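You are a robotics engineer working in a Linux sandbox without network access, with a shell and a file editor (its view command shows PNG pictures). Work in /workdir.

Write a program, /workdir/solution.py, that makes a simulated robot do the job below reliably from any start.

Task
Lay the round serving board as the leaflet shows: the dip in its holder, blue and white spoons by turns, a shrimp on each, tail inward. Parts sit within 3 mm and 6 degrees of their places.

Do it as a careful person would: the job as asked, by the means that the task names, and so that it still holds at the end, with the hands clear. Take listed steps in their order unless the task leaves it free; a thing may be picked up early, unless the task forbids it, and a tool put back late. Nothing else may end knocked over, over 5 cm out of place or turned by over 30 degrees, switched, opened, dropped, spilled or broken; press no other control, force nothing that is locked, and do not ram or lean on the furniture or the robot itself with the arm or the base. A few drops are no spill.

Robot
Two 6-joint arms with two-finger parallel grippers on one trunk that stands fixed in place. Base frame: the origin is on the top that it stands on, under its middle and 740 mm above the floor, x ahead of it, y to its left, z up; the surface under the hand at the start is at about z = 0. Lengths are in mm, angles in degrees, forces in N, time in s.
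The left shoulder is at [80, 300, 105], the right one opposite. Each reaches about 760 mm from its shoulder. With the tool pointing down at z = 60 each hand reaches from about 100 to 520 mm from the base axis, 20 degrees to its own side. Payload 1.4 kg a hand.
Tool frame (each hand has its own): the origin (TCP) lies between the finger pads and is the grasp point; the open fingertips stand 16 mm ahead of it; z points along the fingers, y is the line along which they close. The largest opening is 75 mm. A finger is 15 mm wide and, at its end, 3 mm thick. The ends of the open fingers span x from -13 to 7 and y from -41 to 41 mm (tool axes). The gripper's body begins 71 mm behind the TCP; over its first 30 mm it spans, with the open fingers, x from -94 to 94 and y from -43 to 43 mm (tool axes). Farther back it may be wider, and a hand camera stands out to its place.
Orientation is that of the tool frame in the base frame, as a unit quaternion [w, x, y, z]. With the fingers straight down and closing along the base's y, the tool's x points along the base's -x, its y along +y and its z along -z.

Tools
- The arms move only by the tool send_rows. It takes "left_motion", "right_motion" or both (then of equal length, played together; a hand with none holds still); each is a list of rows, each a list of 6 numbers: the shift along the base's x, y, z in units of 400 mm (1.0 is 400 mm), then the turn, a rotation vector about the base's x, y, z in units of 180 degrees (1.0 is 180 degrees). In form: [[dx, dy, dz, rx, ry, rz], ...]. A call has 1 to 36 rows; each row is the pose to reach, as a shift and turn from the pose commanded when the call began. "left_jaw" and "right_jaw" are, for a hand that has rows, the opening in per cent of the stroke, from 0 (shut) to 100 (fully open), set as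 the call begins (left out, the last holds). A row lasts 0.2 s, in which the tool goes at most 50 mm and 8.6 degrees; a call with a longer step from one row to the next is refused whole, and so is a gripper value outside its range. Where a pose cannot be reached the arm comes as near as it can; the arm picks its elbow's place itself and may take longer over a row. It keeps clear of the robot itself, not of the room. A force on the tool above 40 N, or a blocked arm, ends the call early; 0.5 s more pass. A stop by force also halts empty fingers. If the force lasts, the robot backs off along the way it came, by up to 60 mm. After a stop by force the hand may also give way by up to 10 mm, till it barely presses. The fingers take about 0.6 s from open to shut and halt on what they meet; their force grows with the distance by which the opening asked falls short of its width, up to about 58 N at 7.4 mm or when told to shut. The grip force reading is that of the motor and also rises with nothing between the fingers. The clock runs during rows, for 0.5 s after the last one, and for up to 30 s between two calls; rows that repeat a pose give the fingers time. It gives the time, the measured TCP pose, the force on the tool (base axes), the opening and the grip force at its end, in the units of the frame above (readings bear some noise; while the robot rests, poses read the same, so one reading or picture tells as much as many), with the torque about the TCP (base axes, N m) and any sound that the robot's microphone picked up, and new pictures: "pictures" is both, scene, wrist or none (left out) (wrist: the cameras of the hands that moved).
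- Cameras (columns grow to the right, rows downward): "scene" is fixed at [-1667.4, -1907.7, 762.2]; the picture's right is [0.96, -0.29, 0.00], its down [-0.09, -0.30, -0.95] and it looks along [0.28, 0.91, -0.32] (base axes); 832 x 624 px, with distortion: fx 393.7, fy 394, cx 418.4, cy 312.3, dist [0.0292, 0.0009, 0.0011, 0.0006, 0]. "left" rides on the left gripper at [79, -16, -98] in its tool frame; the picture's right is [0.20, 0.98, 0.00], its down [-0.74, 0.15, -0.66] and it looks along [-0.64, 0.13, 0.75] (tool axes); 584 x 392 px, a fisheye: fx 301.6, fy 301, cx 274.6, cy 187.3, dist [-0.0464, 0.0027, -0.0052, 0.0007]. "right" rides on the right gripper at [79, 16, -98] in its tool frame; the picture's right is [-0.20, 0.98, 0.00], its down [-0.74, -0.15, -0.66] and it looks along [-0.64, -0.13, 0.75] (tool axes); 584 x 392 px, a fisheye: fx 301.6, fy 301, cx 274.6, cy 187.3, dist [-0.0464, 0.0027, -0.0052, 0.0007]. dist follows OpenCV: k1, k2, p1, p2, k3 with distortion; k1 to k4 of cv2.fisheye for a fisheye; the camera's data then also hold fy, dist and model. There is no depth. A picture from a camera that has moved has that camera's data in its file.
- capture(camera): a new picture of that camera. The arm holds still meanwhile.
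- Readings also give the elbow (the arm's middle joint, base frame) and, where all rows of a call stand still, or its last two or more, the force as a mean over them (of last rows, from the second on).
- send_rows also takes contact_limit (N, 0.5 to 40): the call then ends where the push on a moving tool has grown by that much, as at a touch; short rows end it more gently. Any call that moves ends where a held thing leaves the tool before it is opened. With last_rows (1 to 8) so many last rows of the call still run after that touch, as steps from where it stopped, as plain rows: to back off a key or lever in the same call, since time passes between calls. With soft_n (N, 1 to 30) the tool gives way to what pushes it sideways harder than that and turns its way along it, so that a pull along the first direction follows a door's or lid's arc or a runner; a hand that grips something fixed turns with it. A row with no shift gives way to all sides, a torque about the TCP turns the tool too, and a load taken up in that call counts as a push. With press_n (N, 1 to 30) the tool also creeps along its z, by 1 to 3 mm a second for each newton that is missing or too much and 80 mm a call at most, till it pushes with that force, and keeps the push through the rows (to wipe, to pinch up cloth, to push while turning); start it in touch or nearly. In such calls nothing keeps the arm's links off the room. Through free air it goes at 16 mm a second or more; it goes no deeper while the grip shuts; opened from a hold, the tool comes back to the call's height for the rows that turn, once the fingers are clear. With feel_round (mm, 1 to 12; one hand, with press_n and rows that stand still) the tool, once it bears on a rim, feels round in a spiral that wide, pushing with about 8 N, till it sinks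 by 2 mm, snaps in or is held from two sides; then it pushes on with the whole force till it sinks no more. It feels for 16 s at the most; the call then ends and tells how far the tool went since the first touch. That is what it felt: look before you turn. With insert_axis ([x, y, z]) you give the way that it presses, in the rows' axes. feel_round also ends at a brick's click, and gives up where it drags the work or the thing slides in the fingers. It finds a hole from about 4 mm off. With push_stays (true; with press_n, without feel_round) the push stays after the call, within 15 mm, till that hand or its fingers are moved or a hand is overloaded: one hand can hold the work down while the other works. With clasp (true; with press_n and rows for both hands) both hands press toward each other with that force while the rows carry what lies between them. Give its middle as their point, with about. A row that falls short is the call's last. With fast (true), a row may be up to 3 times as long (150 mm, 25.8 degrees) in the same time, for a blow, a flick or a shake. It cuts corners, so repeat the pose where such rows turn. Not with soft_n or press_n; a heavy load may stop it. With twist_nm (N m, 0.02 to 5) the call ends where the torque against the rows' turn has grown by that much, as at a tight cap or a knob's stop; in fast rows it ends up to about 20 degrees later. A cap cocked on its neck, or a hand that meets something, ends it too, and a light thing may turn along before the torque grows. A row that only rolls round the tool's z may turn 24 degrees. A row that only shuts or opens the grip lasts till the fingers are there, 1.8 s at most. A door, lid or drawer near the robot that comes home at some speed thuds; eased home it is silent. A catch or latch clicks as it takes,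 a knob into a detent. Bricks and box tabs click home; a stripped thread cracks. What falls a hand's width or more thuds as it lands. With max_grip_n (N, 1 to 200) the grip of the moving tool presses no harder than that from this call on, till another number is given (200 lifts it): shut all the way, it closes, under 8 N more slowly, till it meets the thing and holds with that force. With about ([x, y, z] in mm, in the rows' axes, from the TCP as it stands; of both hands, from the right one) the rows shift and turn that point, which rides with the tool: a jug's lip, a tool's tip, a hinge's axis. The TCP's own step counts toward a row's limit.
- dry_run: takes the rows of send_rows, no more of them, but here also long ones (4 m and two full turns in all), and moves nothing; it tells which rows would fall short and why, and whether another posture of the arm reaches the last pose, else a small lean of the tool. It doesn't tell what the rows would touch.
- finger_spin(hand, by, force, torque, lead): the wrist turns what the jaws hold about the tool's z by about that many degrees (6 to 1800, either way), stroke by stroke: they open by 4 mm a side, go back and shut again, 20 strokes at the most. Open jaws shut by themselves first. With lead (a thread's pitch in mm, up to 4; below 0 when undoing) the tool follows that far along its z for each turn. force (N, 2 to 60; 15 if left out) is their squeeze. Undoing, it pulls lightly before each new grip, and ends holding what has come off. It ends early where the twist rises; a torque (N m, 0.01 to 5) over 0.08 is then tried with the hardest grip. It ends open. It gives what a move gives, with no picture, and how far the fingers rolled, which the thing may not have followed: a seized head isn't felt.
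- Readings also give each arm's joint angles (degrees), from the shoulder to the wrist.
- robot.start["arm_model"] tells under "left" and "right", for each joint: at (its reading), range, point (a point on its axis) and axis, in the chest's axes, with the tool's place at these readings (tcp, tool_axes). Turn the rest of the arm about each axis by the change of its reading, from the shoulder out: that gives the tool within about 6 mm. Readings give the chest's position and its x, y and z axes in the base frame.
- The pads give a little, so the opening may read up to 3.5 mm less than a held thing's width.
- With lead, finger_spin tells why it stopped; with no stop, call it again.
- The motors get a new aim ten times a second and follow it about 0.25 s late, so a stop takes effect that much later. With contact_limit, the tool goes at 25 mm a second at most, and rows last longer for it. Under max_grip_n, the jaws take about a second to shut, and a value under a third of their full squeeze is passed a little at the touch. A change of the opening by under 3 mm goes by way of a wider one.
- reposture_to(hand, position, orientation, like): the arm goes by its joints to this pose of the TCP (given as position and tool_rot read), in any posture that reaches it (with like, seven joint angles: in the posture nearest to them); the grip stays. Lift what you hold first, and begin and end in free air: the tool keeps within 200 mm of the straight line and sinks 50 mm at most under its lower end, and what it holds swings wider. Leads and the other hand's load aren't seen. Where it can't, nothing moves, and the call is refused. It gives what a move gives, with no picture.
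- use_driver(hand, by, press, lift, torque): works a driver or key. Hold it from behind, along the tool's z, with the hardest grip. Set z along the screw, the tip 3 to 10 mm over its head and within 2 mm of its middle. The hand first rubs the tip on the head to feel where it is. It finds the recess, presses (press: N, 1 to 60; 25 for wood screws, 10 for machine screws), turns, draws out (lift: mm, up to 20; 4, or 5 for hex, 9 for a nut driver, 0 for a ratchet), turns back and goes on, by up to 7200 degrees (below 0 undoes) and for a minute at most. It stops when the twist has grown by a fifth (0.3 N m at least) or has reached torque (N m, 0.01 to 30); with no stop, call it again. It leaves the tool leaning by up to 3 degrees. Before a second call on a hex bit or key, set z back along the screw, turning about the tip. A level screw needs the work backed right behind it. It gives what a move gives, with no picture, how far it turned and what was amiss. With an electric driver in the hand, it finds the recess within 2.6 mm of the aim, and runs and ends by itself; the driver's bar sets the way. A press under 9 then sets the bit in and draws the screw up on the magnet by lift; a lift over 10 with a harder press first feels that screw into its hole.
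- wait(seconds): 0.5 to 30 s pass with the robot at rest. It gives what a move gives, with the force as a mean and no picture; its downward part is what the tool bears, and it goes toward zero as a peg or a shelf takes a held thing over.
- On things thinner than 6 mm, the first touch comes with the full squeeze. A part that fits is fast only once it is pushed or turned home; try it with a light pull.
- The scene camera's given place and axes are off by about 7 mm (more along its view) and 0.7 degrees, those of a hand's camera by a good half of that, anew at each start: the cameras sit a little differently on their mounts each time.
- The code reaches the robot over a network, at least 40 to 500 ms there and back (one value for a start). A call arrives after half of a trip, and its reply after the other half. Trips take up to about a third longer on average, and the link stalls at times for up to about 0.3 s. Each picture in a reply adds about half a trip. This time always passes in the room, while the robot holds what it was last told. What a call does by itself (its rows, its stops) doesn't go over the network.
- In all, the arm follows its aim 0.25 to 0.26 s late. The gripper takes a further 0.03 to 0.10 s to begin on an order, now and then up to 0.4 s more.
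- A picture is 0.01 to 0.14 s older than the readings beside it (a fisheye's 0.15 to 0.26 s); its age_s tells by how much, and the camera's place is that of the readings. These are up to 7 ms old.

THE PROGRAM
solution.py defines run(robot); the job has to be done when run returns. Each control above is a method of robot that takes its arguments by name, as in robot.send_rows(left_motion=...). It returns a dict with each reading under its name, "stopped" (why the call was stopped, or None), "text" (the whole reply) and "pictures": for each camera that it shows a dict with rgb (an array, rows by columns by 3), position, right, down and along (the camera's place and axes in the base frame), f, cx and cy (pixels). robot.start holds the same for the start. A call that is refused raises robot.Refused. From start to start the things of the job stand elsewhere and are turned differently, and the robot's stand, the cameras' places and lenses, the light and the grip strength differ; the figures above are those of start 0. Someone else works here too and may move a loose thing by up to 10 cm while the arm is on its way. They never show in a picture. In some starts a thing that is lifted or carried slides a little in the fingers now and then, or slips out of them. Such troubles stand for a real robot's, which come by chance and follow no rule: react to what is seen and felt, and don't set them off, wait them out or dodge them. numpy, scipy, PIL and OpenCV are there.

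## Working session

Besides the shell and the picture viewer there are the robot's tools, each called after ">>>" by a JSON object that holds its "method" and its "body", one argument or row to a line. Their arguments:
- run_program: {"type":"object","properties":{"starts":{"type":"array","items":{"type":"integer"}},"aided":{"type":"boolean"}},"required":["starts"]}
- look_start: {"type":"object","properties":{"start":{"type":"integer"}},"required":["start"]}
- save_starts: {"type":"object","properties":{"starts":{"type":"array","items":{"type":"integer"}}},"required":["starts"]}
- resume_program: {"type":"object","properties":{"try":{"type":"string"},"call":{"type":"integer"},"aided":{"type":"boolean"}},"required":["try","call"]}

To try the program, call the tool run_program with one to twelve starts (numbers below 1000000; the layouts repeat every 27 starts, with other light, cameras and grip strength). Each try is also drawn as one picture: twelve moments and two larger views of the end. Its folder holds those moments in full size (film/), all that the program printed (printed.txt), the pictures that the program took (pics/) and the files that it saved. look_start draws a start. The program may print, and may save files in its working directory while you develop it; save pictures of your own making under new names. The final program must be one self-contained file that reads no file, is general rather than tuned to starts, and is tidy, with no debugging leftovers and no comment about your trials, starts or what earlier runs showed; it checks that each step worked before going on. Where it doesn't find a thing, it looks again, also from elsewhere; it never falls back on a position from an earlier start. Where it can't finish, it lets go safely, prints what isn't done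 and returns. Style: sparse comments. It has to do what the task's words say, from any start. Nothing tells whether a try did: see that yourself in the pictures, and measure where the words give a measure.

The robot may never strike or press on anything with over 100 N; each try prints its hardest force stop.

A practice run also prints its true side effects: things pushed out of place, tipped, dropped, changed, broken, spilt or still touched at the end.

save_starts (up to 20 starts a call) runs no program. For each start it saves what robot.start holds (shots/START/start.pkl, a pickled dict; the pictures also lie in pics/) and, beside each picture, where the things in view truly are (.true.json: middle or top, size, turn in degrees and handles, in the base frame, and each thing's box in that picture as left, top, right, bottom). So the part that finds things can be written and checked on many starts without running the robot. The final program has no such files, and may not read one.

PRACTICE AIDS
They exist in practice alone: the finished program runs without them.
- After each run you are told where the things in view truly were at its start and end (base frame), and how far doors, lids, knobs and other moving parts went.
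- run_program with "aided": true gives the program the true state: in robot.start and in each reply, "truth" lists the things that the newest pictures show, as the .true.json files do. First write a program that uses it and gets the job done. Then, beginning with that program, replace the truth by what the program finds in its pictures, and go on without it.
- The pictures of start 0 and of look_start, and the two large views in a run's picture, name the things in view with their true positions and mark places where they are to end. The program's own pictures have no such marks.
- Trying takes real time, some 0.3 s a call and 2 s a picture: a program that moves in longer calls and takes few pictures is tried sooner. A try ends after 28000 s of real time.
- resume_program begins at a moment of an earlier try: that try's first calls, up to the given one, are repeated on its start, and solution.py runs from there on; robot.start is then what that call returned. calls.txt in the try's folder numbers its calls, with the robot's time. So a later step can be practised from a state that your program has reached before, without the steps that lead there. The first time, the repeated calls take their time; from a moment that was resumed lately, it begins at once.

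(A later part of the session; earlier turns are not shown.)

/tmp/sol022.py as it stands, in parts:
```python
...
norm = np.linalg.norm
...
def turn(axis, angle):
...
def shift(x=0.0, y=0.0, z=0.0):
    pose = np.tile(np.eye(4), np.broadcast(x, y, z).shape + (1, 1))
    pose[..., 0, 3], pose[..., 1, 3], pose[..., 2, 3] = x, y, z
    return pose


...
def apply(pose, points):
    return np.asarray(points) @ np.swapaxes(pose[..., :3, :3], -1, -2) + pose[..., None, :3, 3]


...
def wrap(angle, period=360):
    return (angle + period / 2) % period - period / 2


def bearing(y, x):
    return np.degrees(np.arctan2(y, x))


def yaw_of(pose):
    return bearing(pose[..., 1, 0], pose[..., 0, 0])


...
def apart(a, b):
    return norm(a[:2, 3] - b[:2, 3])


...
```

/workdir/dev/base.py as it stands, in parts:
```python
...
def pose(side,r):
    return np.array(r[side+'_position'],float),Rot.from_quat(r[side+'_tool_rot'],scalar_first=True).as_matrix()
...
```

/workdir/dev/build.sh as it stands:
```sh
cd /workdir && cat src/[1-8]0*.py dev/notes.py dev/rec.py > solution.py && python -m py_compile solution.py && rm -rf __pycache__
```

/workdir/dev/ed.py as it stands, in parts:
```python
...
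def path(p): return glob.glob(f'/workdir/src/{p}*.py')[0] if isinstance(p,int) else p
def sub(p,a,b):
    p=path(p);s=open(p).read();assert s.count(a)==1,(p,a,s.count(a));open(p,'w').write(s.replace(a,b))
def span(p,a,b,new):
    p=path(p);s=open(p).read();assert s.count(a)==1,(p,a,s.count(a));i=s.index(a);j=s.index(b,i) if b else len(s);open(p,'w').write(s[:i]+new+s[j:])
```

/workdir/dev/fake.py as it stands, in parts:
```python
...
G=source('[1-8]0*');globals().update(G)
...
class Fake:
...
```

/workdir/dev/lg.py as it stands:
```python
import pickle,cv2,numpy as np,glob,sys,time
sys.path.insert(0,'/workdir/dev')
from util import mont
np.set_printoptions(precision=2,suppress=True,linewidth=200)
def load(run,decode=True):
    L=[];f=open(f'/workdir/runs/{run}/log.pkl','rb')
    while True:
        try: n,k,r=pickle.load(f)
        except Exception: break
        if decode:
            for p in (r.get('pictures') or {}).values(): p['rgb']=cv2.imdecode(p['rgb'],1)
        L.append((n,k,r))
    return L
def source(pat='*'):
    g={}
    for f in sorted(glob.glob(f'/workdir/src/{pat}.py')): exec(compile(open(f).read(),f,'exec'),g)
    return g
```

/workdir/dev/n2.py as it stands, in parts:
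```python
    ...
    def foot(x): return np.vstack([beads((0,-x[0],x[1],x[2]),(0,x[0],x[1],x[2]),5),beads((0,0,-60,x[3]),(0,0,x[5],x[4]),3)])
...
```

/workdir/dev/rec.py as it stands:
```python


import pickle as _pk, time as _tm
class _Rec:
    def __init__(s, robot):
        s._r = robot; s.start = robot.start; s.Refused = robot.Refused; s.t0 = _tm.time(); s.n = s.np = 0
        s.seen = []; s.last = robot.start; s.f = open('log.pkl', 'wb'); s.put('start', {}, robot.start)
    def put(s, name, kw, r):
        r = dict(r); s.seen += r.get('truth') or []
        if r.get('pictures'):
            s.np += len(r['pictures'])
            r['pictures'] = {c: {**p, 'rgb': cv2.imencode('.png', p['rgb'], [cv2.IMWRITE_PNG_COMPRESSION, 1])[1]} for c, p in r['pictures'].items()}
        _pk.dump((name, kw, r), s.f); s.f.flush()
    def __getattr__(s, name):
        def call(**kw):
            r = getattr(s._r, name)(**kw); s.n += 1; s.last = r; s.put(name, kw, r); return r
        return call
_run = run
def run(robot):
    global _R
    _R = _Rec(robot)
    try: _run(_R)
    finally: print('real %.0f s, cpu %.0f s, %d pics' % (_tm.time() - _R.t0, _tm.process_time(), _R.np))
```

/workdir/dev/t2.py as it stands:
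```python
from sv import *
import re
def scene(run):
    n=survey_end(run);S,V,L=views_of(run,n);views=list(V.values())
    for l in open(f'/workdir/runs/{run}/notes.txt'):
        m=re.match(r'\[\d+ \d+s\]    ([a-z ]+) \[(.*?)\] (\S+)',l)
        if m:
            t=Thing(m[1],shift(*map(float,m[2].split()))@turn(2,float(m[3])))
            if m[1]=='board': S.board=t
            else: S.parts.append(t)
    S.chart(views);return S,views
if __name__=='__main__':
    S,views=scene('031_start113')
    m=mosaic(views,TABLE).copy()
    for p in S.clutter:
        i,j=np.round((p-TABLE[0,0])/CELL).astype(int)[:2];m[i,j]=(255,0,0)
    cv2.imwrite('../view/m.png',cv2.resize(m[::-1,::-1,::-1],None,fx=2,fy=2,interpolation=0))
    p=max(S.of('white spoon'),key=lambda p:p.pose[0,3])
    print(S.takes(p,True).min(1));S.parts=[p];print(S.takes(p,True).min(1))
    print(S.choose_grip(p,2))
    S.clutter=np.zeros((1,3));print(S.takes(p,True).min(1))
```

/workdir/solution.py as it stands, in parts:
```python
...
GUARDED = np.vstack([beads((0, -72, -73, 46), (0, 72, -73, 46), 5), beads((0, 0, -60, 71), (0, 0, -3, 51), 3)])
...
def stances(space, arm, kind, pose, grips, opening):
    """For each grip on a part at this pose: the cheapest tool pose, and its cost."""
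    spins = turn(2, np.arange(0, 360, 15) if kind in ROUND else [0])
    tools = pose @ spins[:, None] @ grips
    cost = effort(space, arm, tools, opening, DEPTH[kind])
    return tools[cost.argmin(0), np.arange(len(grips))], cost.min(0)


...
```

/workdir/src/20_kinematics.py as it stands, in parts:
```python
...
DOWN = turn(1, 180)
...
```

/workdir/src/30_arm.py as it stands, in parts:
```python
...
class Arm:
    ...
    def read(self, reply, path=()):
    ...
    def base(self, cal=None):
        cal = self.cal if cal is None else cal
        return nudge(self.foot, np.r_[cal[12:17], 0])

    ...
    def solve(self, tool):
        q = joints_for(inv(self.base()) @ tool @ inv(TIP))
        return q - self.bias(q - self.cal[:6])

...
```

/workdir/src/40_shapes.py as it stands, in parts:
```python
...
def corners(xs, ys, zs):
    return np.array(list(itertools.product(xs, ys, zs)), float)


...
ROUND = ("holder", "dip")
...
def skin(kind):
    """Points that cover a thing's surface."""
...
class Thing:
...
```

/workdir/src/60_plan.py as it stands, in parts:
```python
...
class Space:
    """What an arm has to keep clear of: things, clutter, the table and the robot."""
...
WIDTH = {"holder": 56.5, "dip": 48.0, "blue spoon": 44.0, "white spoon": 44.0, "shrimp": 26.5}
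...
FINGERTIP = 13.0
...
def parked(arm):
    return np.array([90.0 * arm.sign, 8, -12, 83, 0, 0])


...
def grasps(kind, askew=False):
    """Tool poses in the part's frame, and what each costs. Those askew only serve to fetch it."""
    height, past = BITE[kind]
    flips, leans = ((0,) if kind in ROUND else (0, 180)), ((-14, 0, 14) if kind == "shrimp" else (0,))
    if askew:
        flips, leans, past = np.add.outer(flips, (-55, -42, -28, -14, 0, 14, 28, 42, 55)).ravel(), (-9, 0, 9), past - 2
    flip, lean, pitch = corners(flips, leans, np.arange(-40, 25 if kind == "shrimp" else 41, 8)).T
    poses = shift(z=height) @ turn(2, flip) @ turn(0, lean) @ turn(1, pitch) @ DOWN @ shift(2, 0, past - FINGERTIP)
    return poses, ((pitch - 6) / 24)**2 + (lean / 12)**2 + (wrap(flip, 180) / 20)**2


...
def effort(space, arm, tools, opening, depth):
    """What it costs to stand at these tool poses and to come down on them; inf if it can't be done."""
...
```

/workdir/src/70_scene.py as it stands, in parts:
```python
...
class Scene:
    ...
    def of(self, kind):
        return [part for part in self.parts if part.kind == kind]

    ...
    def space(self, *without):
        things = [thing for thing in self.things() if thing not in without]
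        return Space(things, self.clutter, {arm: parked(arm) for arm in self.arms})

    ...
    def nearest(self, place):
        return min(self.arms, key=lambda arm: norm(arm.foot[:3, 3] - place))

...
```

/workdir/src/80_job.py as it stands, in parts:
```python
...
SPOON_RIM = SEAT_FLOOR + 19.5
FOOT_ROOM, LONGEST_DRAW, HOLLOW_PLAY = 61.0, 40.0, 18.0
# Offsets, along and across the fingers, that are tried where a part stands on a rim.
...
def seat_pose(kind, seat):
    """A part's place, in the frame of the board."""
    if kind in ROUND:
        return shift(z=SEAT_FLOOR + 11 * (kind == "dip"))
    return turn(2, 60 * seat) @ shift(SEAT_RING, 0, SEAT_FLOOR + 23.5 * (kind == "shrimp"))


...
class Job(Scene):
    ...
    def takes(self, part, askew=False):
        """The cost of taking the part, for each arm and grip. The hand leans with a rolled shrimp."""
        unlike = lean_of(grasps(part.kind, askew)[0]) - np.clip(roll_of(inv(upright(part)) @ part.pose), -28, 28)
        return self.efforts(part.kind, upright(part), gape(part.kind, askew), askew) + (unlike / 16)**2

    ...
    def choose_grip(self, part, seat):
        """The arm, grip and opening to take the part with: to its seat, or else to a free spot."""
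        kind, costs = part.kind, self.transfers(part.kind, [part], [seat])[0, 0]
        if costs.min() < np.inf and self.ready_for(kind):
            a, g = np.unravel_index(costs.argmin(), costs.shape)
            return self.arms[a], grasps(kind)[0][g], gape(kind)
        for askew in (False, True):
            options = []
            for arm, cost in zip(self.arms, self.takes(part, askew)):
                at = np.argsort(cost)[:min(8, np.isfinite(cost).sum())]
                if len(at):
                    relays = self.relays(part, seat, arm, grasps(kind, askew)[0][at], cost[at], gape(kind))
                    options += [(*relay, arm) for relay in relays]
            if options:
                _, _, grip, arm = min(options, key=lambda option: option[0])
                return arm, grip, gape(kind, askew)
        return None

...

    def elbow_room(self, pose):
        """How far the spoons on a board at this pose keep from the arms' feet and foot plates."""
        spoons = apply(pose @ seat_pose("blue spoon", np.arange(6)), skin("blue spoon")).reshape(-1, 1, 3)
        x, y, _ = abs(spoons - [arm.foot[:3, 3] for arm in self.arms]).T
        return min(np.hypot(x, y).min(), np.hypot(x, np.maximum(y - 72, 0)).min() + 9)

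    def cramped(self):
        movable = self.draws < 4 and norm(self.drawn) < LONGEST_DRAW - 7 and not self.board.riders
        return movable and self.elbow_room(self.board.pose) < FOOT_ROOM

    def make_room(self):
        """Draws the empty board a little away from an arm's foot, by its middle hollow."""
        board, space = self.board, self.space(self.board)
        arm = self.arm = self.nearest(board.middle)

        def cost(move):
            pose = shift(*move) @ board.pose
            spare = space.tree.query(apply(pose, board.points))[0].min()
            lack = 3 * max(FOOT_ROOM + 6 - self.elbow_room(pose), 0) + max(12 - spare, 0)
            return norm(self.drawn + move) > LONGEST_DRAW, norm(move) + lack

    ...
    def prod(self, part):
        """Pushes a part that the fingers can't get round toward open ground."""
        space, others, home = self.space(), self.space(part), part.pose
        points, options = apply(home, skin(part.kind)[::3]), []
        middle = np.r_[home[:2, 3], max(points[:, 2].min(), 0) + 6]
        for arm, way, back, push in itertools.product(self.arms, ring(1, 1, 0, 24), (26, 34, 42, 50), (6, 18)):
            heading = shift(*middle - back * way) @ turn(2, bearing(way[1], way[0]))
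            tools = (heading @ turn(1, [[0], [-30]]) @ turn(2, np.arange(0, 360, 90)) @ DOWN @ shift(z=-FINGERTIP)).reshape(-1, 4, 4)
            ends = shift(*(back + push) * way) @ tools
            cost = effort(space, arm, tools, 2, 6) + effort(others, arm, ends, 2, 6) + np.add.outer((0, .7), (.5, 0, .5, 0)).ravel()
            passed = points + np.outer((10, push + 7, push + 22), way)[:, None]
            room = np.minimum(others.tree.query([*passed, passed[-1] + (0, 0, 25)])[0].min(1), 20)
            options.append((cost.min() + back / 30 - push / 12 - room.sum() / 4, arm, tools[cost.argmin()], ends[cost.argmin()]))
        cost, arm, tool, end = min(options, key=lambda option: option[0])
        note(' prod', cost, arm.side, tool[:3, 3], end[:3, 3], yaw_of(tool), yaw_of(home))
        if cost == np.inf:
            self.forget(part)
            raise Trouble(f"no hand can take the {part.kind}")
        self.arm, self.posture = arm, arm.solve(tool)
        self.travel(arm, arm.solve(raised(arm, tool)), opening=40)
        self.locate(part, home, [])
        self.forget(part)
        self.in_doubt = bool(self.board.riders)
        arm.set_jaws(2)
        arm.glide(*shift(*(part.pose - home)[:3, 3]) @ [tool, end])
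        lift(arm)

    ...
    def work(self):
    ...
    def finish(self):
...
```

```bash
cd /workdir && cp -r src old/src_031 && cd dev && cat ed.py && cat > a.py <<'E'
from ed import *
span(80,'    def elbow_room(self, pose):','    def make_room(self):','''    def elbow_room(self, pose):
        """With the board at this pose: the room that its spoons, and the hand, have to spare at an arm's foot."""
        arm, kind = self.nearest(pose[:3, 3]), "blue spoon"
        seats, grips = pose @ seat_pose(kind, np.arange(6)), grasps(kind)[0]
        x, y, _ = abs(apply(seats, skin(kind)) - arm.foot[:3, 3]).T
        tools = min(seats, key=lambda seat: apart(seat, arm.foot)) @ grips[grips[:, 2, 2] < -.95]
        hand = Space([], np.zeros((1, 3)), {arm: arm.q}).room(arm, arm.solve(tools), WIDTH[kind] + 8).max()
        return min(np.hypot(x, y).min() - 61, np.hypot(x, np.maximum(y - 72, 0)).min() - 52, hand / 1.5 - 3)

    def cramped(self):
        movable = self.draws < 4 and norm(self.drawn) < LONGEST_DRAW - 7 and not self.board.riders
        return movable and self.elbow_room(self.board.pose) < 0

''')
sub(80,'FOOT_ROOM, LONGEST_DRAW, HOLLOW_PLAY = 61.0, 40.0, 18.0','LONGEST_DRAW, HOLLOW_PLAY = 40.0, 18.0')
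sub(80,'max(FOOT_ROOM + 6 - self','max(6 - self')
sub(60,'np.arange(-40, 25 if kind == "shrimp" else 41, 8)).T','pitches).T')
sub(60,'''    flip, lean, pitch = corners(''','''    pitches = np.arange(-40, 25 if kind == "shrimp" else 41, 8 if askew or kind in ROUND else 4)
    flip, lean, pitch = corners(''')
span(80,'            heading = shift(*middle - back * way)','        cost, arm, tool, end = min(options','''            heading = shift(*middle - back * way) @ turn(2, bearing(way[1], way[0]))
            tools = heading @ turn(1, lean) @ turn(2, spin) @ DOWN @ shift(z=-FINGERTIP)
            ends = shift(*(back + push) * way) @ tools
            costs = effort(space, arm, tools, 2, 6) + effort(others, arm, ends, 2, 6) - lean / 43 + (spin % 180 == 0) / 2
            passed, at = points + np.outer((10, push + 7, push + 22), way)[:, None], costs.argmin()
            room = np.minimum(others.tree.query([*passed, passed[-1] + (0, 0, 25)])[0].min(1), 20).sum()
            astray = max(apart(shift(*30 * way) @ home, arm.foot) - 480, 0)
            options.append((costs[at] + back / 30 - push / 12 + (astray - room) / 4, arm, tools[at], ends[at]))
''')
sub(80,'''        middle = np.r_[home[:2, 3], max(points[:, 2].min(), 0) + 6]
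''','''        middle = np.r_[home[:2, 3], max(points[:, 2].min(), 0) + 6]
        lean, spin = corners((0, -30), range(0, 360, 90)).T
''')
E
python3 a.py; grep -n "def corners" -A3 ../src/10*; grep -n "def elbow_room" -A16 ../src/80*; grep -n "def prod" -A22 ../src/80*
```

```text
import glob
def path(p): return glob.glob(f'/workdir/src/{p}*.py')[0] if isinstance(p,int) else p
def sub(p,a,b):
    p=path(p);s=open(p).read();assert s.count(a)==1,(p,a,s.count(a));open(p,'w').write(s.replace(a,b))
def span(p,a,b,new):
    p=path(p);s=open(p).read();assert s.count(a)==1,(p,a,s.count(a));i=s.index(a);j=s.index(b,i) if b else len(s);open(p,'w').write(s[:i]+new+s[j:])
139:    def elbow_room(self, pose):
140-        """With the board at this pose: the room that its spoons, and the hand, have to spare at an arm's foot."""
141-        arm, kind = self.nearest(pose[:3, 3]), "blue spoon"
142-        seats, grips = pose @ seat_pose(kind, np.arange(6)), grasps(kind)[0]
143-        x, y, _ = abs(apply(seats, skin(kind)) - arm.foot[:3, 3]).T
144-        tools = min(seats, key=lambda seat: apart(seat, arm.foot)) @ grips[grips[:, 2, 2] < -.95]
145-        hand = Space([], np.zeros((1, 3)), {arm: arm.q}).room(arm, arm.solve(tools), WIDTH[kind] + 8).max()
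146-        return min(np.hypot(x, y).min() - 61, np.hypot(x, np.maximum(y - 72, 0)).min() - 52, hand / 1.5 - 3)
147-
148-    def cramped(self):
149-        movable = self.draws < 4 and norm(self.drawn) < LONGEST_DRAW - 7 and not self.board.riders
150-        return movable and self.elbow_room(self.board.pose) < 0
151-
152-    def make_room(self):
153-        """Draws the empty board a little away from an arm's foot, by its middle hollow."""
154-        board, space = self.board, self.space(self.board)
155-        arm = self.arm = self.nearest(board.middle)
234:    def prod(self, part):
235-        """Pushes a part that the fingers can't get round toward open ground."""
236-        space, others, home = self.space(), self.space(part), part.pose
237-        points, options = apply(home, skin(part.kind)[::3]), []
238-        middle = np.r_[home[:2, 3], max(points[:, 2].min(), 0) + 6]
239-        lean, spin = corners((0, -30), range(0, 360, 90)).T
240-        for arm, way, back, push in itertools.product(self.arms, ring(1, 1, 0, 24), (26, 34, 42, 50), (6, 18)):
241-            heading = shift(*middle - back * way) @ turn(2, bearing(way[1], way[0]))
242-            tools = heading @ turn(1, lean) @ turn(2, spin) @ DOWN @ shift(z=-FINGERTIP)
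243-            ends = shift(*(back + push) * way) @ tools
244-            costs = effort(space, arm, tools, 2, 6) + effort(others, arm, ends, 2, 6) - lean / 43 + (spin % 180 == 0) / 2
245-            passed, at = points + np.outer((10, push + 7, push + 22), way)[:, None], costs.argmin()
246-            room = np.minimum(others.tree.query([*passed, passed[-1] + (0, 0, 25)])[0].min(1), 20).sum()
247-            astray = max(apart(shift(*30 * way) @ home, arm.foot) - 480, 0)
248-            options.append((costs[at] + back / 30 - push / 12 + (astray - room) / 4, arm, tools[at], ends[at]))
249-        cost, arm, tool, end = min(options, key=lambda option: option[0])
250-        note(' prod', cost, arm.side, tool[:3, 3], end[:3, 3], yaw_of(tool), yaw_of(home))
251-        if cost == np.inf:
252-            self.forget(part)
253-            raise Trouble(f"no hand can take the {part.kind}")
254-        self.arm, self.posture = arm, arm.solve(tool)
255-        self.travel(arm, arm.solve(raised(arm, tool)), opening=40)
256-        self.locate(part, home, [])
```

```bash
cd /workdir/dev && cat > a.py <<'E'
from ed import *
sub(80,'[:min(8, np.isfinite','[:min(14, np.isfinite')
E
python3 a.py; cat > sc.py <<'E'
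"""caches the latest surveyed scene of each layout"""
from t2 import *
import os
os.makedirs('scenes',exist_ok=True)
for no in map(int,sys.argv[1:]):
    run=[f for f in sorted(glob.glob('/workdir/runs/0[23]*/cal.pkl')) if int(f.split('start')[1].split('/')[0])%27==no][-1].split('/')[-2]
    S,v=scene(run);d=lambda ts:[(t.kind,t.pose) for t in ts]
    pickle.dump((d(S.parts),S.board.pose,d(S.leaflets),S.bare,S.clutter,[a.cal for a in S.arms]),open(f'scenes/{no}.pkl','wb'));print(no,run,len(S.parts),len(S.leaflets),flush=True)
E
(python3 sc.py $(seq 0 13) > /tmp/a.txt 2>&1 &  python3 sc.py $(seq 14 26) > /tmp/b.txt 2>&1; wait); cat /tmp/a.txt /tmp/b.txt | tr '\n' ';'
```

```text
0 028_start0 14 2;1 026_start1 14 2;2 028_start2 14 2;3 028_start3 14 1;4 030_start4 14 2;5 031_start113 14 1;6 028_start6 14 2;7 029_start7 14 2;8 031_start116 14 2;9 027_start63 14 2;10 028_start10 14 2;11 031_start119 14 2;12 031_start120 14 2;13 022_start13 14 1;14 027_start41 14 2;15 030_start96 14 2;16 031_start124 14 1;17 030_start17 14 2;18 031_start126 14 1;19 030_start100 14 2;20 021_start20 14 1;21 027_start48 14 1;22 031_start103 14 2;23 028_start23 14 1;24 031_start132 14 1;25 031_start106 14 1;26 029_start26 14 1;
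```

```bash
cd /workdir/dev && cat > fk2.py <<'E'
"""fake runs on surveyed scenes with extreme wrist offsets: fk2.py variant layouts"""
from fake import *
OFF=[(5.3,3,4),(-4.5,-3,-4),(5,-4,-5),(-4.5,4,5),(0,0,0)]
class K(J):
    def survey(s):
        P,B,L,s.bare,s.clutter,C=pickle.load(open(f'scenes/{s.no}.pkl','rb'))
        s.parts=[Thing(*p) for p in P];s.board=Thing('board',B);s.leaflets=[Thing(*p) for p in L]
        for a,c in zip(s.arms,C): a.cal=c.copy();a.cal[3:6]=OFF[s.var]
def go(no,var,cls=K):
    r=Fake(pickle.load(open(f'/workdir/shots/{no}/start.pkl','rb')));j=r.job=cls(r);j.no=no;j.var=var;out=[]
    for a in j.arms: a.q=a.aim=r.q[a.side]=parked(a)
    def note(w,*a):
        if os.environ.get('V'): print(w,*a)
        if w=='make room': out.append('ROOM %.0f %s'%(a[0],a[1][:2].round()))
        if w==' draw out': out.append('OUT')
        if w==' prod': out.append('PROD')
        if w=='TROUBLE': out.append('!!'+a[0][-22:])
        if w==' deliver' and a[0] is None: out.append(j.load.kind[0]+j.arm.side[0].upper())
    G['note']=note;t=time.time()
    try: j.work();j.finish()
    except Trouble: pass
    except Exception: traceback.print_exc(limit=-2)
    print(no,var,len(j.board.riders),*out[:25],'cpu %.0f'%(time.time()-t),flush=True)
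if __name__=='__main__':
    for no in map(int,sys.argv[2:]): go(no,int(sys.argv[1]))
E
export OMP_NUM_THREADS=1 OPENBLAS_NUM_THREADS=1; (python3 fk2.py 0 $(seq 0 26) > /tmp/a.txt 2>&1 &  python3 fk2.py 1 $(seq 0 26) > /tmp/b.txt 2>&1; wait); cat /tmp/a.txt /tmp/b.txt
```

```text
Still running in the background as job /tmp/bash_jobs.1000/fcbe4e94a4ed (pid 13740).
```

```bash
sleep 60; cat /tmp/a.txt /tmp/b.txt; cd /workdir; for r in 106 126 119; do grep -h "  left [0-9-]" runs/031_start$r/notes.txt | sed 's/[][]/ /g' | awk '{printf "%.0f/%.0f ", $5, -$11}'; echo; done
```

```text
0 0 14 cpu 50
1 0 14 cpu 49
2 0 14 cpu 32
3 0 14 cpu 47
4 0 14 sR ROOM -0 [7. 1.] wL cpu 44
5 0 14 ROOM -5 [16. -3.] wL cpu 49
6 0 14 cpu 36
7 0 14 sR ROOM -14 [19.  0.] cpu 40
8 0 14 cpu 37
9 0 14 sR bR cpu 56
10 0 14 cpu 45
11 0 14 ROOM -12 [19.  0.] cpu 39
12 0 14 cpu 49
13 0 14 cpu 43
14 0 14 sR bR cpu 54
15 0 14 sR cpu 40
16 0 14 wL cpu 49
17 0 14 cpu 44
18 0 14 sR bL ROOM -36 [40.  0.] cpu 39
19 0 14 bR ROOM -11 [19.  0.] cpu 33
20 0 14 cpu 31
21 0 14 wL cpu 30
22 0 14 sR cpu 26
23 0 14 cpu 30
24 0 14 dR ROOM -0 [7. 1.] sR cpu 49
25 0 14 ROOM -31 [37.  0.] wL sR cpu 46
26 0 14 wL sR cpu 36
0 1 14 cpu 45
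1 1 14 cpu 56
2 1 14 wL cpu 48
3 1 14 sL cpu 55
4 1 14 sR ROOM -0 [7. 1.] wL cpu 53
5 1 14 ROOM -5 [16. -3.] bL wL cpu 62
6 1 14 cpu 41
7 1 14 sR ROOM -14 [19.  0.] sR cpu 61
8 1 14 cpu 33
9 1 14 sR cpu 66
10 1 14 cpu 53
11 1 14 ROOM -12 [19.  0.] cpu 58
12 1 14 cpu 49
13 1 14 cpu 67
14 1 14 sR cpu 47
15 1 14 sR cpu 38
16 1 14 wL cpu 38
Traceback (most recent call last):
  File "/workdir/src/80_job.py", line 266, in tackle
    self.prod(part)
    ~~~~~~~~~^^^^^^
  File "/workdir/src/80_job.py", line 239, in prod
    lean, spin = corners((0, -30), range(0, 360, 90)).T
                 ~~~~~~~^^^^^^^^^^^^^^^^^^^^^^^^^^^^^
TypeError: corners() missing 1 required positional argument: 'zs'
17 1 13 cpu 33
18 1 14 sL bL ROOM -36 [40.  0.] !!arm has no clear way') cpu 74
19 1 14 bR ROOM -11 [19.  0.] cpu 39
20 1 14 cpu 57
21 1 14 OUT bL wL cpu 38
22 1 14 sR cpu 45
23 1 14 cpu 37
-1/-0 1/1 5/2 11/2 16/3 16/4 17/5 17/6 18/8 18/9 19/10 21/10 22/11 23/11 27/11 28/11 30/12 32/13 33/14 34/15 34/16 35/17 36/18 37/18 39/19 41/20 42/20 43/20 47/21 48/22 49/22 -0/0 2/1 5/2 11/2 15/3 16/4 16/5 16/6 17/8 17/9 18/11 20/12 23/12 24/12 28/12 
-1/0 2/1 6/2 10/2 14/3 15/4 16/5 16/6 16/8 17/9 18/10 20/11 23/12 25/12 31/11 34/11 36/12 36/13 36/15 37/16 37/17 37/18 38/19 38/20 38/21 38/22 38/23 -0/0 1/1 5/2 11/2 15/3 15/4 16/5 16/7 16/8 17/9 17/11 18/12 24/12 26/11 31/11 31/12 32/13 32/15 33/16 34/17 34/18 34/19 35/19 35/20 36/21 36/22 1/0 2/1 7/1 11/2 14/2 14/4 15/5 15/6 16/8 17/9 18/10 21/11 21/11 22/12 23/12 24/12 
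-1/0 2/1 6/2 10/2 16/3 16/4 16/5 17/6 17/8 17/9 20/9 20/10 22/10 24/11 25/11 26/12 28/13 29/14 29/15 29/16 29/17 30/18 30/19 30/20 31/21 31/22 -0/0 1/1 7/2 12/2 15/3 16/4 16/5 16/6 17/7 17/8 20/9 22/9 22/10 24/10 24/11 26/12 
```

```bash
cd /workdir/dev && grep -n "def corners" -A3 ../src/*; cat > a.py <<'E'
from ed import *
import re
p=path(40);s=open(p).read()
print(s[s.index('def corners'):][:200])
E
python3 a.py; tail -3 /tmp/b.txt; V=1 python3 fk2.py 1 17 2>&1 | grep "^plan" | tail -3
```

```text
../src/40_shapes.py:19:def corners(xs, ys, zs):
../src/40_shapes.py-20-    return np.array(list(itertools.product(xs, ys, zs)), float)
../src/40_shapes.py-21-
../src/40_shapes.py-22-
def corners(xs, ys, zs):
    return np.array(list(itertools.product(xs, ys, zs)), float)


def spoon_shape(colour):
    bowl = np.vstack([ring(*size) for size in (
        (33, 21.9, 19.5), (33.2, 22,
22 1 14 sR cpu 45
23 1 14 cpu 37
24 1 14 dR ROOM -0 [7. 1.] sR cpu 56
plan shrimp [ 332.4 -366.7   16.2] seat 0 5.376506758323623
plan shrimp [ 318.6 -511.8   13.1] seat 2 6.473014892630494
plan shrimp [ 127.7 -390.5   13.3] seat 1 34.3784310034345
```

```bash
cd /workdir/dev && cat > a.py <<'E'
from ed import *
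sub(40,'''def corners(xs, ys, zs):
    return np.array(list(itertools.product(xs, ys, zs)), float)''','''def corners(*axes):
    return np.array(list(itertools.product(*axes)), float)''')
E
python3 a.py; cat > t6.py <<'E'
from fk2 import *
no=17
r=Fake(pickle.load(open(f'/workdir/shots/{no}/start.pkl','rb')));j=r.job=K(r);j.no=no
for a in j.arms: a.q=a.aim=r.q[a.side]=parked(a)
for j.var in range(5):
    j.survey();p=min(j.of('shrimp'),key=lambda p:norm(p.pose[:2,3]-(127,-390)));print(yaw_of(p.pose),j.arms[1].base()[:3,3])
    for ask in (False,True):
        c=j.takes(p,ask);g=grasps('shrimp',ask)[0];i=c[1].argmin()
        print(j.var,ask,np.isfinite(c).sum(1),c[1,i].round(1),Rotation.from_matrix((g[i]@DOWN)[:3,:3]).as_euler('ZXY',degrees=True).round(),j.arms[1].solve(p.pose@g[i]).round())
E
python3 t6.py; V=1 python3 fk2.py 1 17 2>&1 | grep "^plan\|prod\|TROU\|^17" | tail -5; grep -h -A1 "plan shrimp \[ 12[5-9]" ../runs/*_start{17,44}/notes.txt | cut -c1-120
```

```text
-148.52 [  57.05 -301.53  103.2 ]
0 False [ 0 27] 0.7 [180.   0.  12.] [-19. -21.  58.  56. -12. -54.]
0 True [ 0 16] 1.1 [166.   0.  16.] [-22. -13.  54.  57. -13. -42.]
-148.52 [  57.05 -301.53  103.2 ]
1 False [0 0] inf [  0. -14. -40.] [-26.  -2.  49.  83. -24. 129.]
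1 True [0 0] inf [-55.  -9. -40.] [-47.   4.  43.  89.  -6. 161.]
-148.52 [  57.05 -301.53  103.2 ]
2 False [ 0 29] 0.7 [180.   0.  12.] [-19. -21.  58.  56.  -5. -45.]
2 True [ 0 27] 1.1 [166.   0.  16.] [-22. -13.  54.  57.  -6. -33.]
-148.52 [  57.05 -301.53  103.2 ]
3 False [0 0] inf [  0. -14. -40.] [-26.  -2.  49.  83. -31. 120.]
3 True [0 0] inf [-55.  -9. -40.] [-47.   4.  43.  89. -13. 152.]
-148.52 [  57.05 -301.53  103.2 ]
4 False [ 0 13] 1.4 [180.   0.  20.] [-13. -13.  57.  62. -14. -43.]
4 True [ 0 12] 2.4 [152.   0.   8.] [-32. -18.  55.  61.  -5. -35.]
plan shrimp [ 332.4 -366.7   16.2] seat 0 5.376506758323623
plan shrimp [ 318.6 -511.8   13.1] seat 2 6.473014892630494
plan shrimp [ 127.7 -390.5   13.3] seat 1 34.3784310034345
 prod -17.409714164421455 right [ 169.7  -390.5    19.97] [ 121.7  -390.5    19.97] 89.99999999999999 -148.52
17 1 13 PROD cpu 45
[457 894s] plan shrimp [ 127.7 -390.5   13.3] seat 1 34.38
[457 894s]  fetch right [138.   9.  16.] [-40.1  -2.5  46.7  66.7  -2.  -29.2]
--
[452 893s] plan shrimp [ 127.2 -390.3   14.4] seat 1 [inf inf]
[452 893s]  fetch right [138.   9.  16.] [-40.3  -2.7  46.7  66.8  -1.9 -29.5]
```

```bash
cd /workdir/dev && cat > a.py <<'E'
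from ed import *
sub(80,'corners((0, -30), range','corners((0, -30, 30), range')
sub(80,'''            costs = effort(space, arm, tools, 2, 6) + effort(others, arm, ends, 2, 6) - lean / 43 + (spin % 180 == 0) / 2
''','''            costs = effort(space, arm, tools, 2, 6) + effort(others, arm, ends, 2, 6) + awkward
''')
sub(80,'''range(0, 360, 90)).T
''','''range(0, 360, 90)).T
        awkward = abs(lean) / 43 + (spin % 180 == 0) / 2
''')
sub(80,'''            astray = max(apart(shift(*30 * way) @ home, arm.foot) - 480, 0)
''','''            astray = max(abs(apart(shift(*push * way) @ home, self.nearest(middle).foot) - 315) - 165, 0)
''')
sub(80,'(astray - room) / 4','astray / 2 - room / 4')
E
python3 a.py; V=1 python3 fk2.py 1 17 2>&1 | grep "^plan\|prod\|TROU\|^17" | tail -3; tail -2 /tmp/b.txt
```

```text
plan shrimp [ 127.7 -390.5   13.3] seat 1 34.3784310034345
 prod 2.8245575011539223 right [ 169.7  -390.5    19.97] [ 121.7  -390.5    19.97] 89.99999999999999 -148.52
17 1 13 PROD cpu 46
25 1 14 ROOM -31 [37.  0.] bL wL sR cpu 66
26 1 14 wL sR cpu 63
```

```bash
cd /workdir/dev && cat > t6.py <<'E'
from fk2 import *
no=17
r=Fake(pickle.load(open(f'/workdir/shots/{no}/start.pkl','rb')));j=r.job=K(r);j.no=no
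for a in j.arms: a.q=a.aim=r.q[a.side]=parked(a)
for j.var in (1,3):
    j.survey();p=min(j.of('shrimp'),key=lambda p:norm(p.pose[:2,3]-(127,-390)));a=j.arms[1];sp=j.space(p)
    C=corners(np.arange(0,360,14),(-20,-14,-9,0,9,14,20),np.arange(-40,49,8),(-6,0,6));C=C[abs(wrap(C[:,0],180))<57]
    f,l,pt,dx=C.T
    T=p.pose@shift(dx)@turn(2,f)@turn(0,l)@turn(1,pt)@DOWN@shift(2,0,1.5-13);q=a.solve(T)
    for op in (40,50,60,70):
        rm=sp.room(a,q,op);e=effort(sp,a,T,op,0);ok=abs(wrap(f,180))<{40:17,50:30,60:45,70:57}[op]
        rm[~ok]=-99
        print(j.var,op,np.isfinite(e[ok]).sum(),[(C[i].round().tolist(),rm[i].round(1).item(),e[i].round(1).item()) for i in np.argsort(-rm)[:4]])
E
python3 t6.py; grep -n "def shrimp_shape" -A14 ../src/40*
```

```text
1 40 0 [([0.0, -20.0, -8.0, -6.0], 3.7, inf), ([350.0, -20.0, -8.0, -6.0], 3.7, inf), ([0.0, -20.0, -16.0, -6.0], 2.9, inf), ([350.0, -20.0, -16.0, 0.0], 2.9, inf)]
1 50 0 [([154.0, 20.0, -16.0, -6.0], 0.8, inf), ([0.0, -20.0, 0.0, -6.0], 0.7, inf), ([336.0, -20.0, -16.0, 0.0], 0.5, inf), ([154.0, 20.0, -24.0, -6.0], 0.4, inf)]
1 60 2 [([140.0, 9.0, 32.0, -6.0], 3.0, inf), ([140.0, 14.0, 24.0, -6.0], 2.8, inf), ([140.0, 14.0, 0.0, -6.0], 2.7, 2.0), ([140.0, 14.0, 32.0, -6.0], 2.5, inf)]
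1 70 0 [([126.0, 9.0, 32.0, -6.0], 2.3, inf), ([126.0, 14.0, 24.0, -6.0], 1.7, inf), ([140.0, 14.0, 0.0, -6.0], 1.5, inf), ([140.0, 9.0, 32.0, -6.0], 1.4, inf)]
3 40 0 [([182.0, 20.0, 32.0, -6.0], 0.3, inf), ([168.0, 20.0, 32.0, -6.0], -0.2, inf), ([182.0, 9.0, 40.0, -6.0], -1.6, inf), ([182.0, 14.0, 32.0, -6.0], -1.9, inf)]
3 50 0 [([154.0, 0.0, 40.0, -6.0], 2.1, inf), ([154.0, 20.0, 32.0, -6.0], 0.4, inf), ([154.0, 14.0, 32.0, -6.0], -1.2, inf), ([154.0, 9.0, 32.0, -6.0], -2.2, inf)]
3 60 0 [([140.0, 9.0, 32.0, -6.0], 5.2, inf), ([140.0, 14.0, 24.0, -6.0], 2.5, inf), ([140.0, 14.0, 32.0, -6.0], 2.5, inf), ([140.0, 9.0, 24.0, -6.0], 1.7, inf)]
3 70 0 [([126.0, 9.0, 32.0, 0.0], 3.3, inf), ([140.0, 9.0, 32.0, -6.0], 3.2, inf), ([126.0, 9.0, 32.0, -6.0], 2.3, inf), ([126.0, 9.0, 32.0, 6.0], 2.0, inf)]
32:def shrimp_shape():
33-    body = roll_shape([(-22, 11.1, 0), (-16, 13.5, 0), (16, 13.3, 0), (22, 10.8, 0)])
34-    neck = roll_shape([(-21, 7.9, -.4), (-35, 3.5, 6.9)])
35-    fin = np.array([(x, y, 6.7 - .49 * (x + 35) + z) for z in (-.8, .8) for x, y in (
36-        (-34, 0), (-35, 3.1), (-41, 7.8), (-46.1, 8.9), (-49.2, 6), (-47.7, 0))])
37-    return [("crust", body), ("flesh", neck), ("tail", fin), ("tail", fin * (1, -1, 1))]
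38-
39-
40-def finger_shape(opening):
41-    cuts = [np.vstack([corners([x0], [y, y0], [z]), corners([x1], [y, y1], [z])])
42-            for z, x0, x1, y, y0, y1 in (
43-                (13.05, -3.8, 3.8, 0, 2, 2), (12.05, -7.1, 6.3, 0, 2.6, 2.6),
44-                (-13.15, -28.7, 5.6, .7, 6.7, 7.4), (-55.15, -66.3, 6, 3.5, 22, 24.5),
45-                (-72, -100, 7, 3.5, 24, 27))]
46-    return [("black", (np.vstack(piece) + (0, opening / 2, 0)) * (1, side, 1))
```

```bash
cd /workdir/dev && cat > t6.py <<'E'
from fk2 import *
no=17
r=Fake(pickle.load(open(f'/workdir/shots/{no}/start.pkl','rb')));j=r.job=K(r);j.no=no;j.var=4
for a in j.arms: a.q=a.aim=r.q[a.side]=parked(a)
j.survey();p=min(j.of('shrimp'),key=lambda p:norm(p.pose[:2,3]-(127,-390)));a=j.arms[1];sp=j.space(p)
Z=np.array([c[0][3:6] for f in sorted(glob.glob('/workdir/runs/0[23]*/cal.pkl')) for c in pickle.load(open(f,'rb'))])
G0=GUARDED.copy()
for lee in (0,2,4,6,9):
    G['GUARDED']=G0-(0,0,0,lee);n=np.zeros(3)
    for z in Z:
        a.cal[3:6]=z;s=j.takes(p).min()<np.inf;k=s or j.takes(p,True).min()<np.inf
        g=grasps('shrimp',True)[0];g=g[abs(wrap(np.array([yaw_of(x) for x in g]),180))<47]
        k2=k or stances(sp,a,'shrimp',p.pose,shift(-5)@g,60)[1].min()<np.inf
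        n+=(s,k,k2)
    print(lee,n/len(Z))
E
python3 t6.py; ls *.py | tr '\n' ' '; grep -l "dry_run" *.py ../runs/*/solution.py | head; grep -h "fell short" ../runs/02[6-9]*/notes.txt ../runs/03*/notes.txt | wc -l
```

```text
0 [0.78 0.94 0.94]
2 [0.81 0.96 0.96]
4 [0.85 0.97 0.97]
6 [0.9 1.  1. ]
9 [0.96 1.   1.  ]
a.py b.py b1.py b2.py b3.py b4.py b5.py b6.py b7.py b8.py base.py c1.py c2.py c3.py c4.py c5.py d1.py d2.py d3.py e1.py e2.py e3.py e4.py e5.py e6.py e7.py e8.py e9.py ed.py ev.py ex1.py ex10.py ex11.py ex2.py ex3.py ex4.py ex5.py ex6.py ex7.py ex8.py ex9.py f1.py f2.py fake.py fk2.py g1.py g2.py g3.py h1.py h2.py h3.py h4.py j1.py j10.py j2.py j3.py j4.py j5.py j6.py j7.py j8.py j9.py k1.py k2.py kin.py l1.py l2.py l3.py layouts.py leaf.py leaf2.py lg.py m1.py mont.py n1.py n2.py notes.py p1.py p2.py p3.py pv.py q1.py q2.py q3.py r1.py rec.py s1.py s2.py s3.py s4.py s5.py s6.py s7.py s8.py sc.py st.py sv.py t1.py t2.py t3.py t4.py t5.py t6.py tr.py util.py v1.py v2.py v3.py v4.py v5.py w1.py w2.py w3.py w4.py w5.py w6.py w7.py w8.py w9.py ex5.py
../runs/004_start0/solution.py
../runs/010_start10/solution.py
../runs/023_start21/solution.py
../runs/024_start21/solution.py
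1
```

```bash
cd /workdir && sh dev/build.sh
```

```text
(no output)
```

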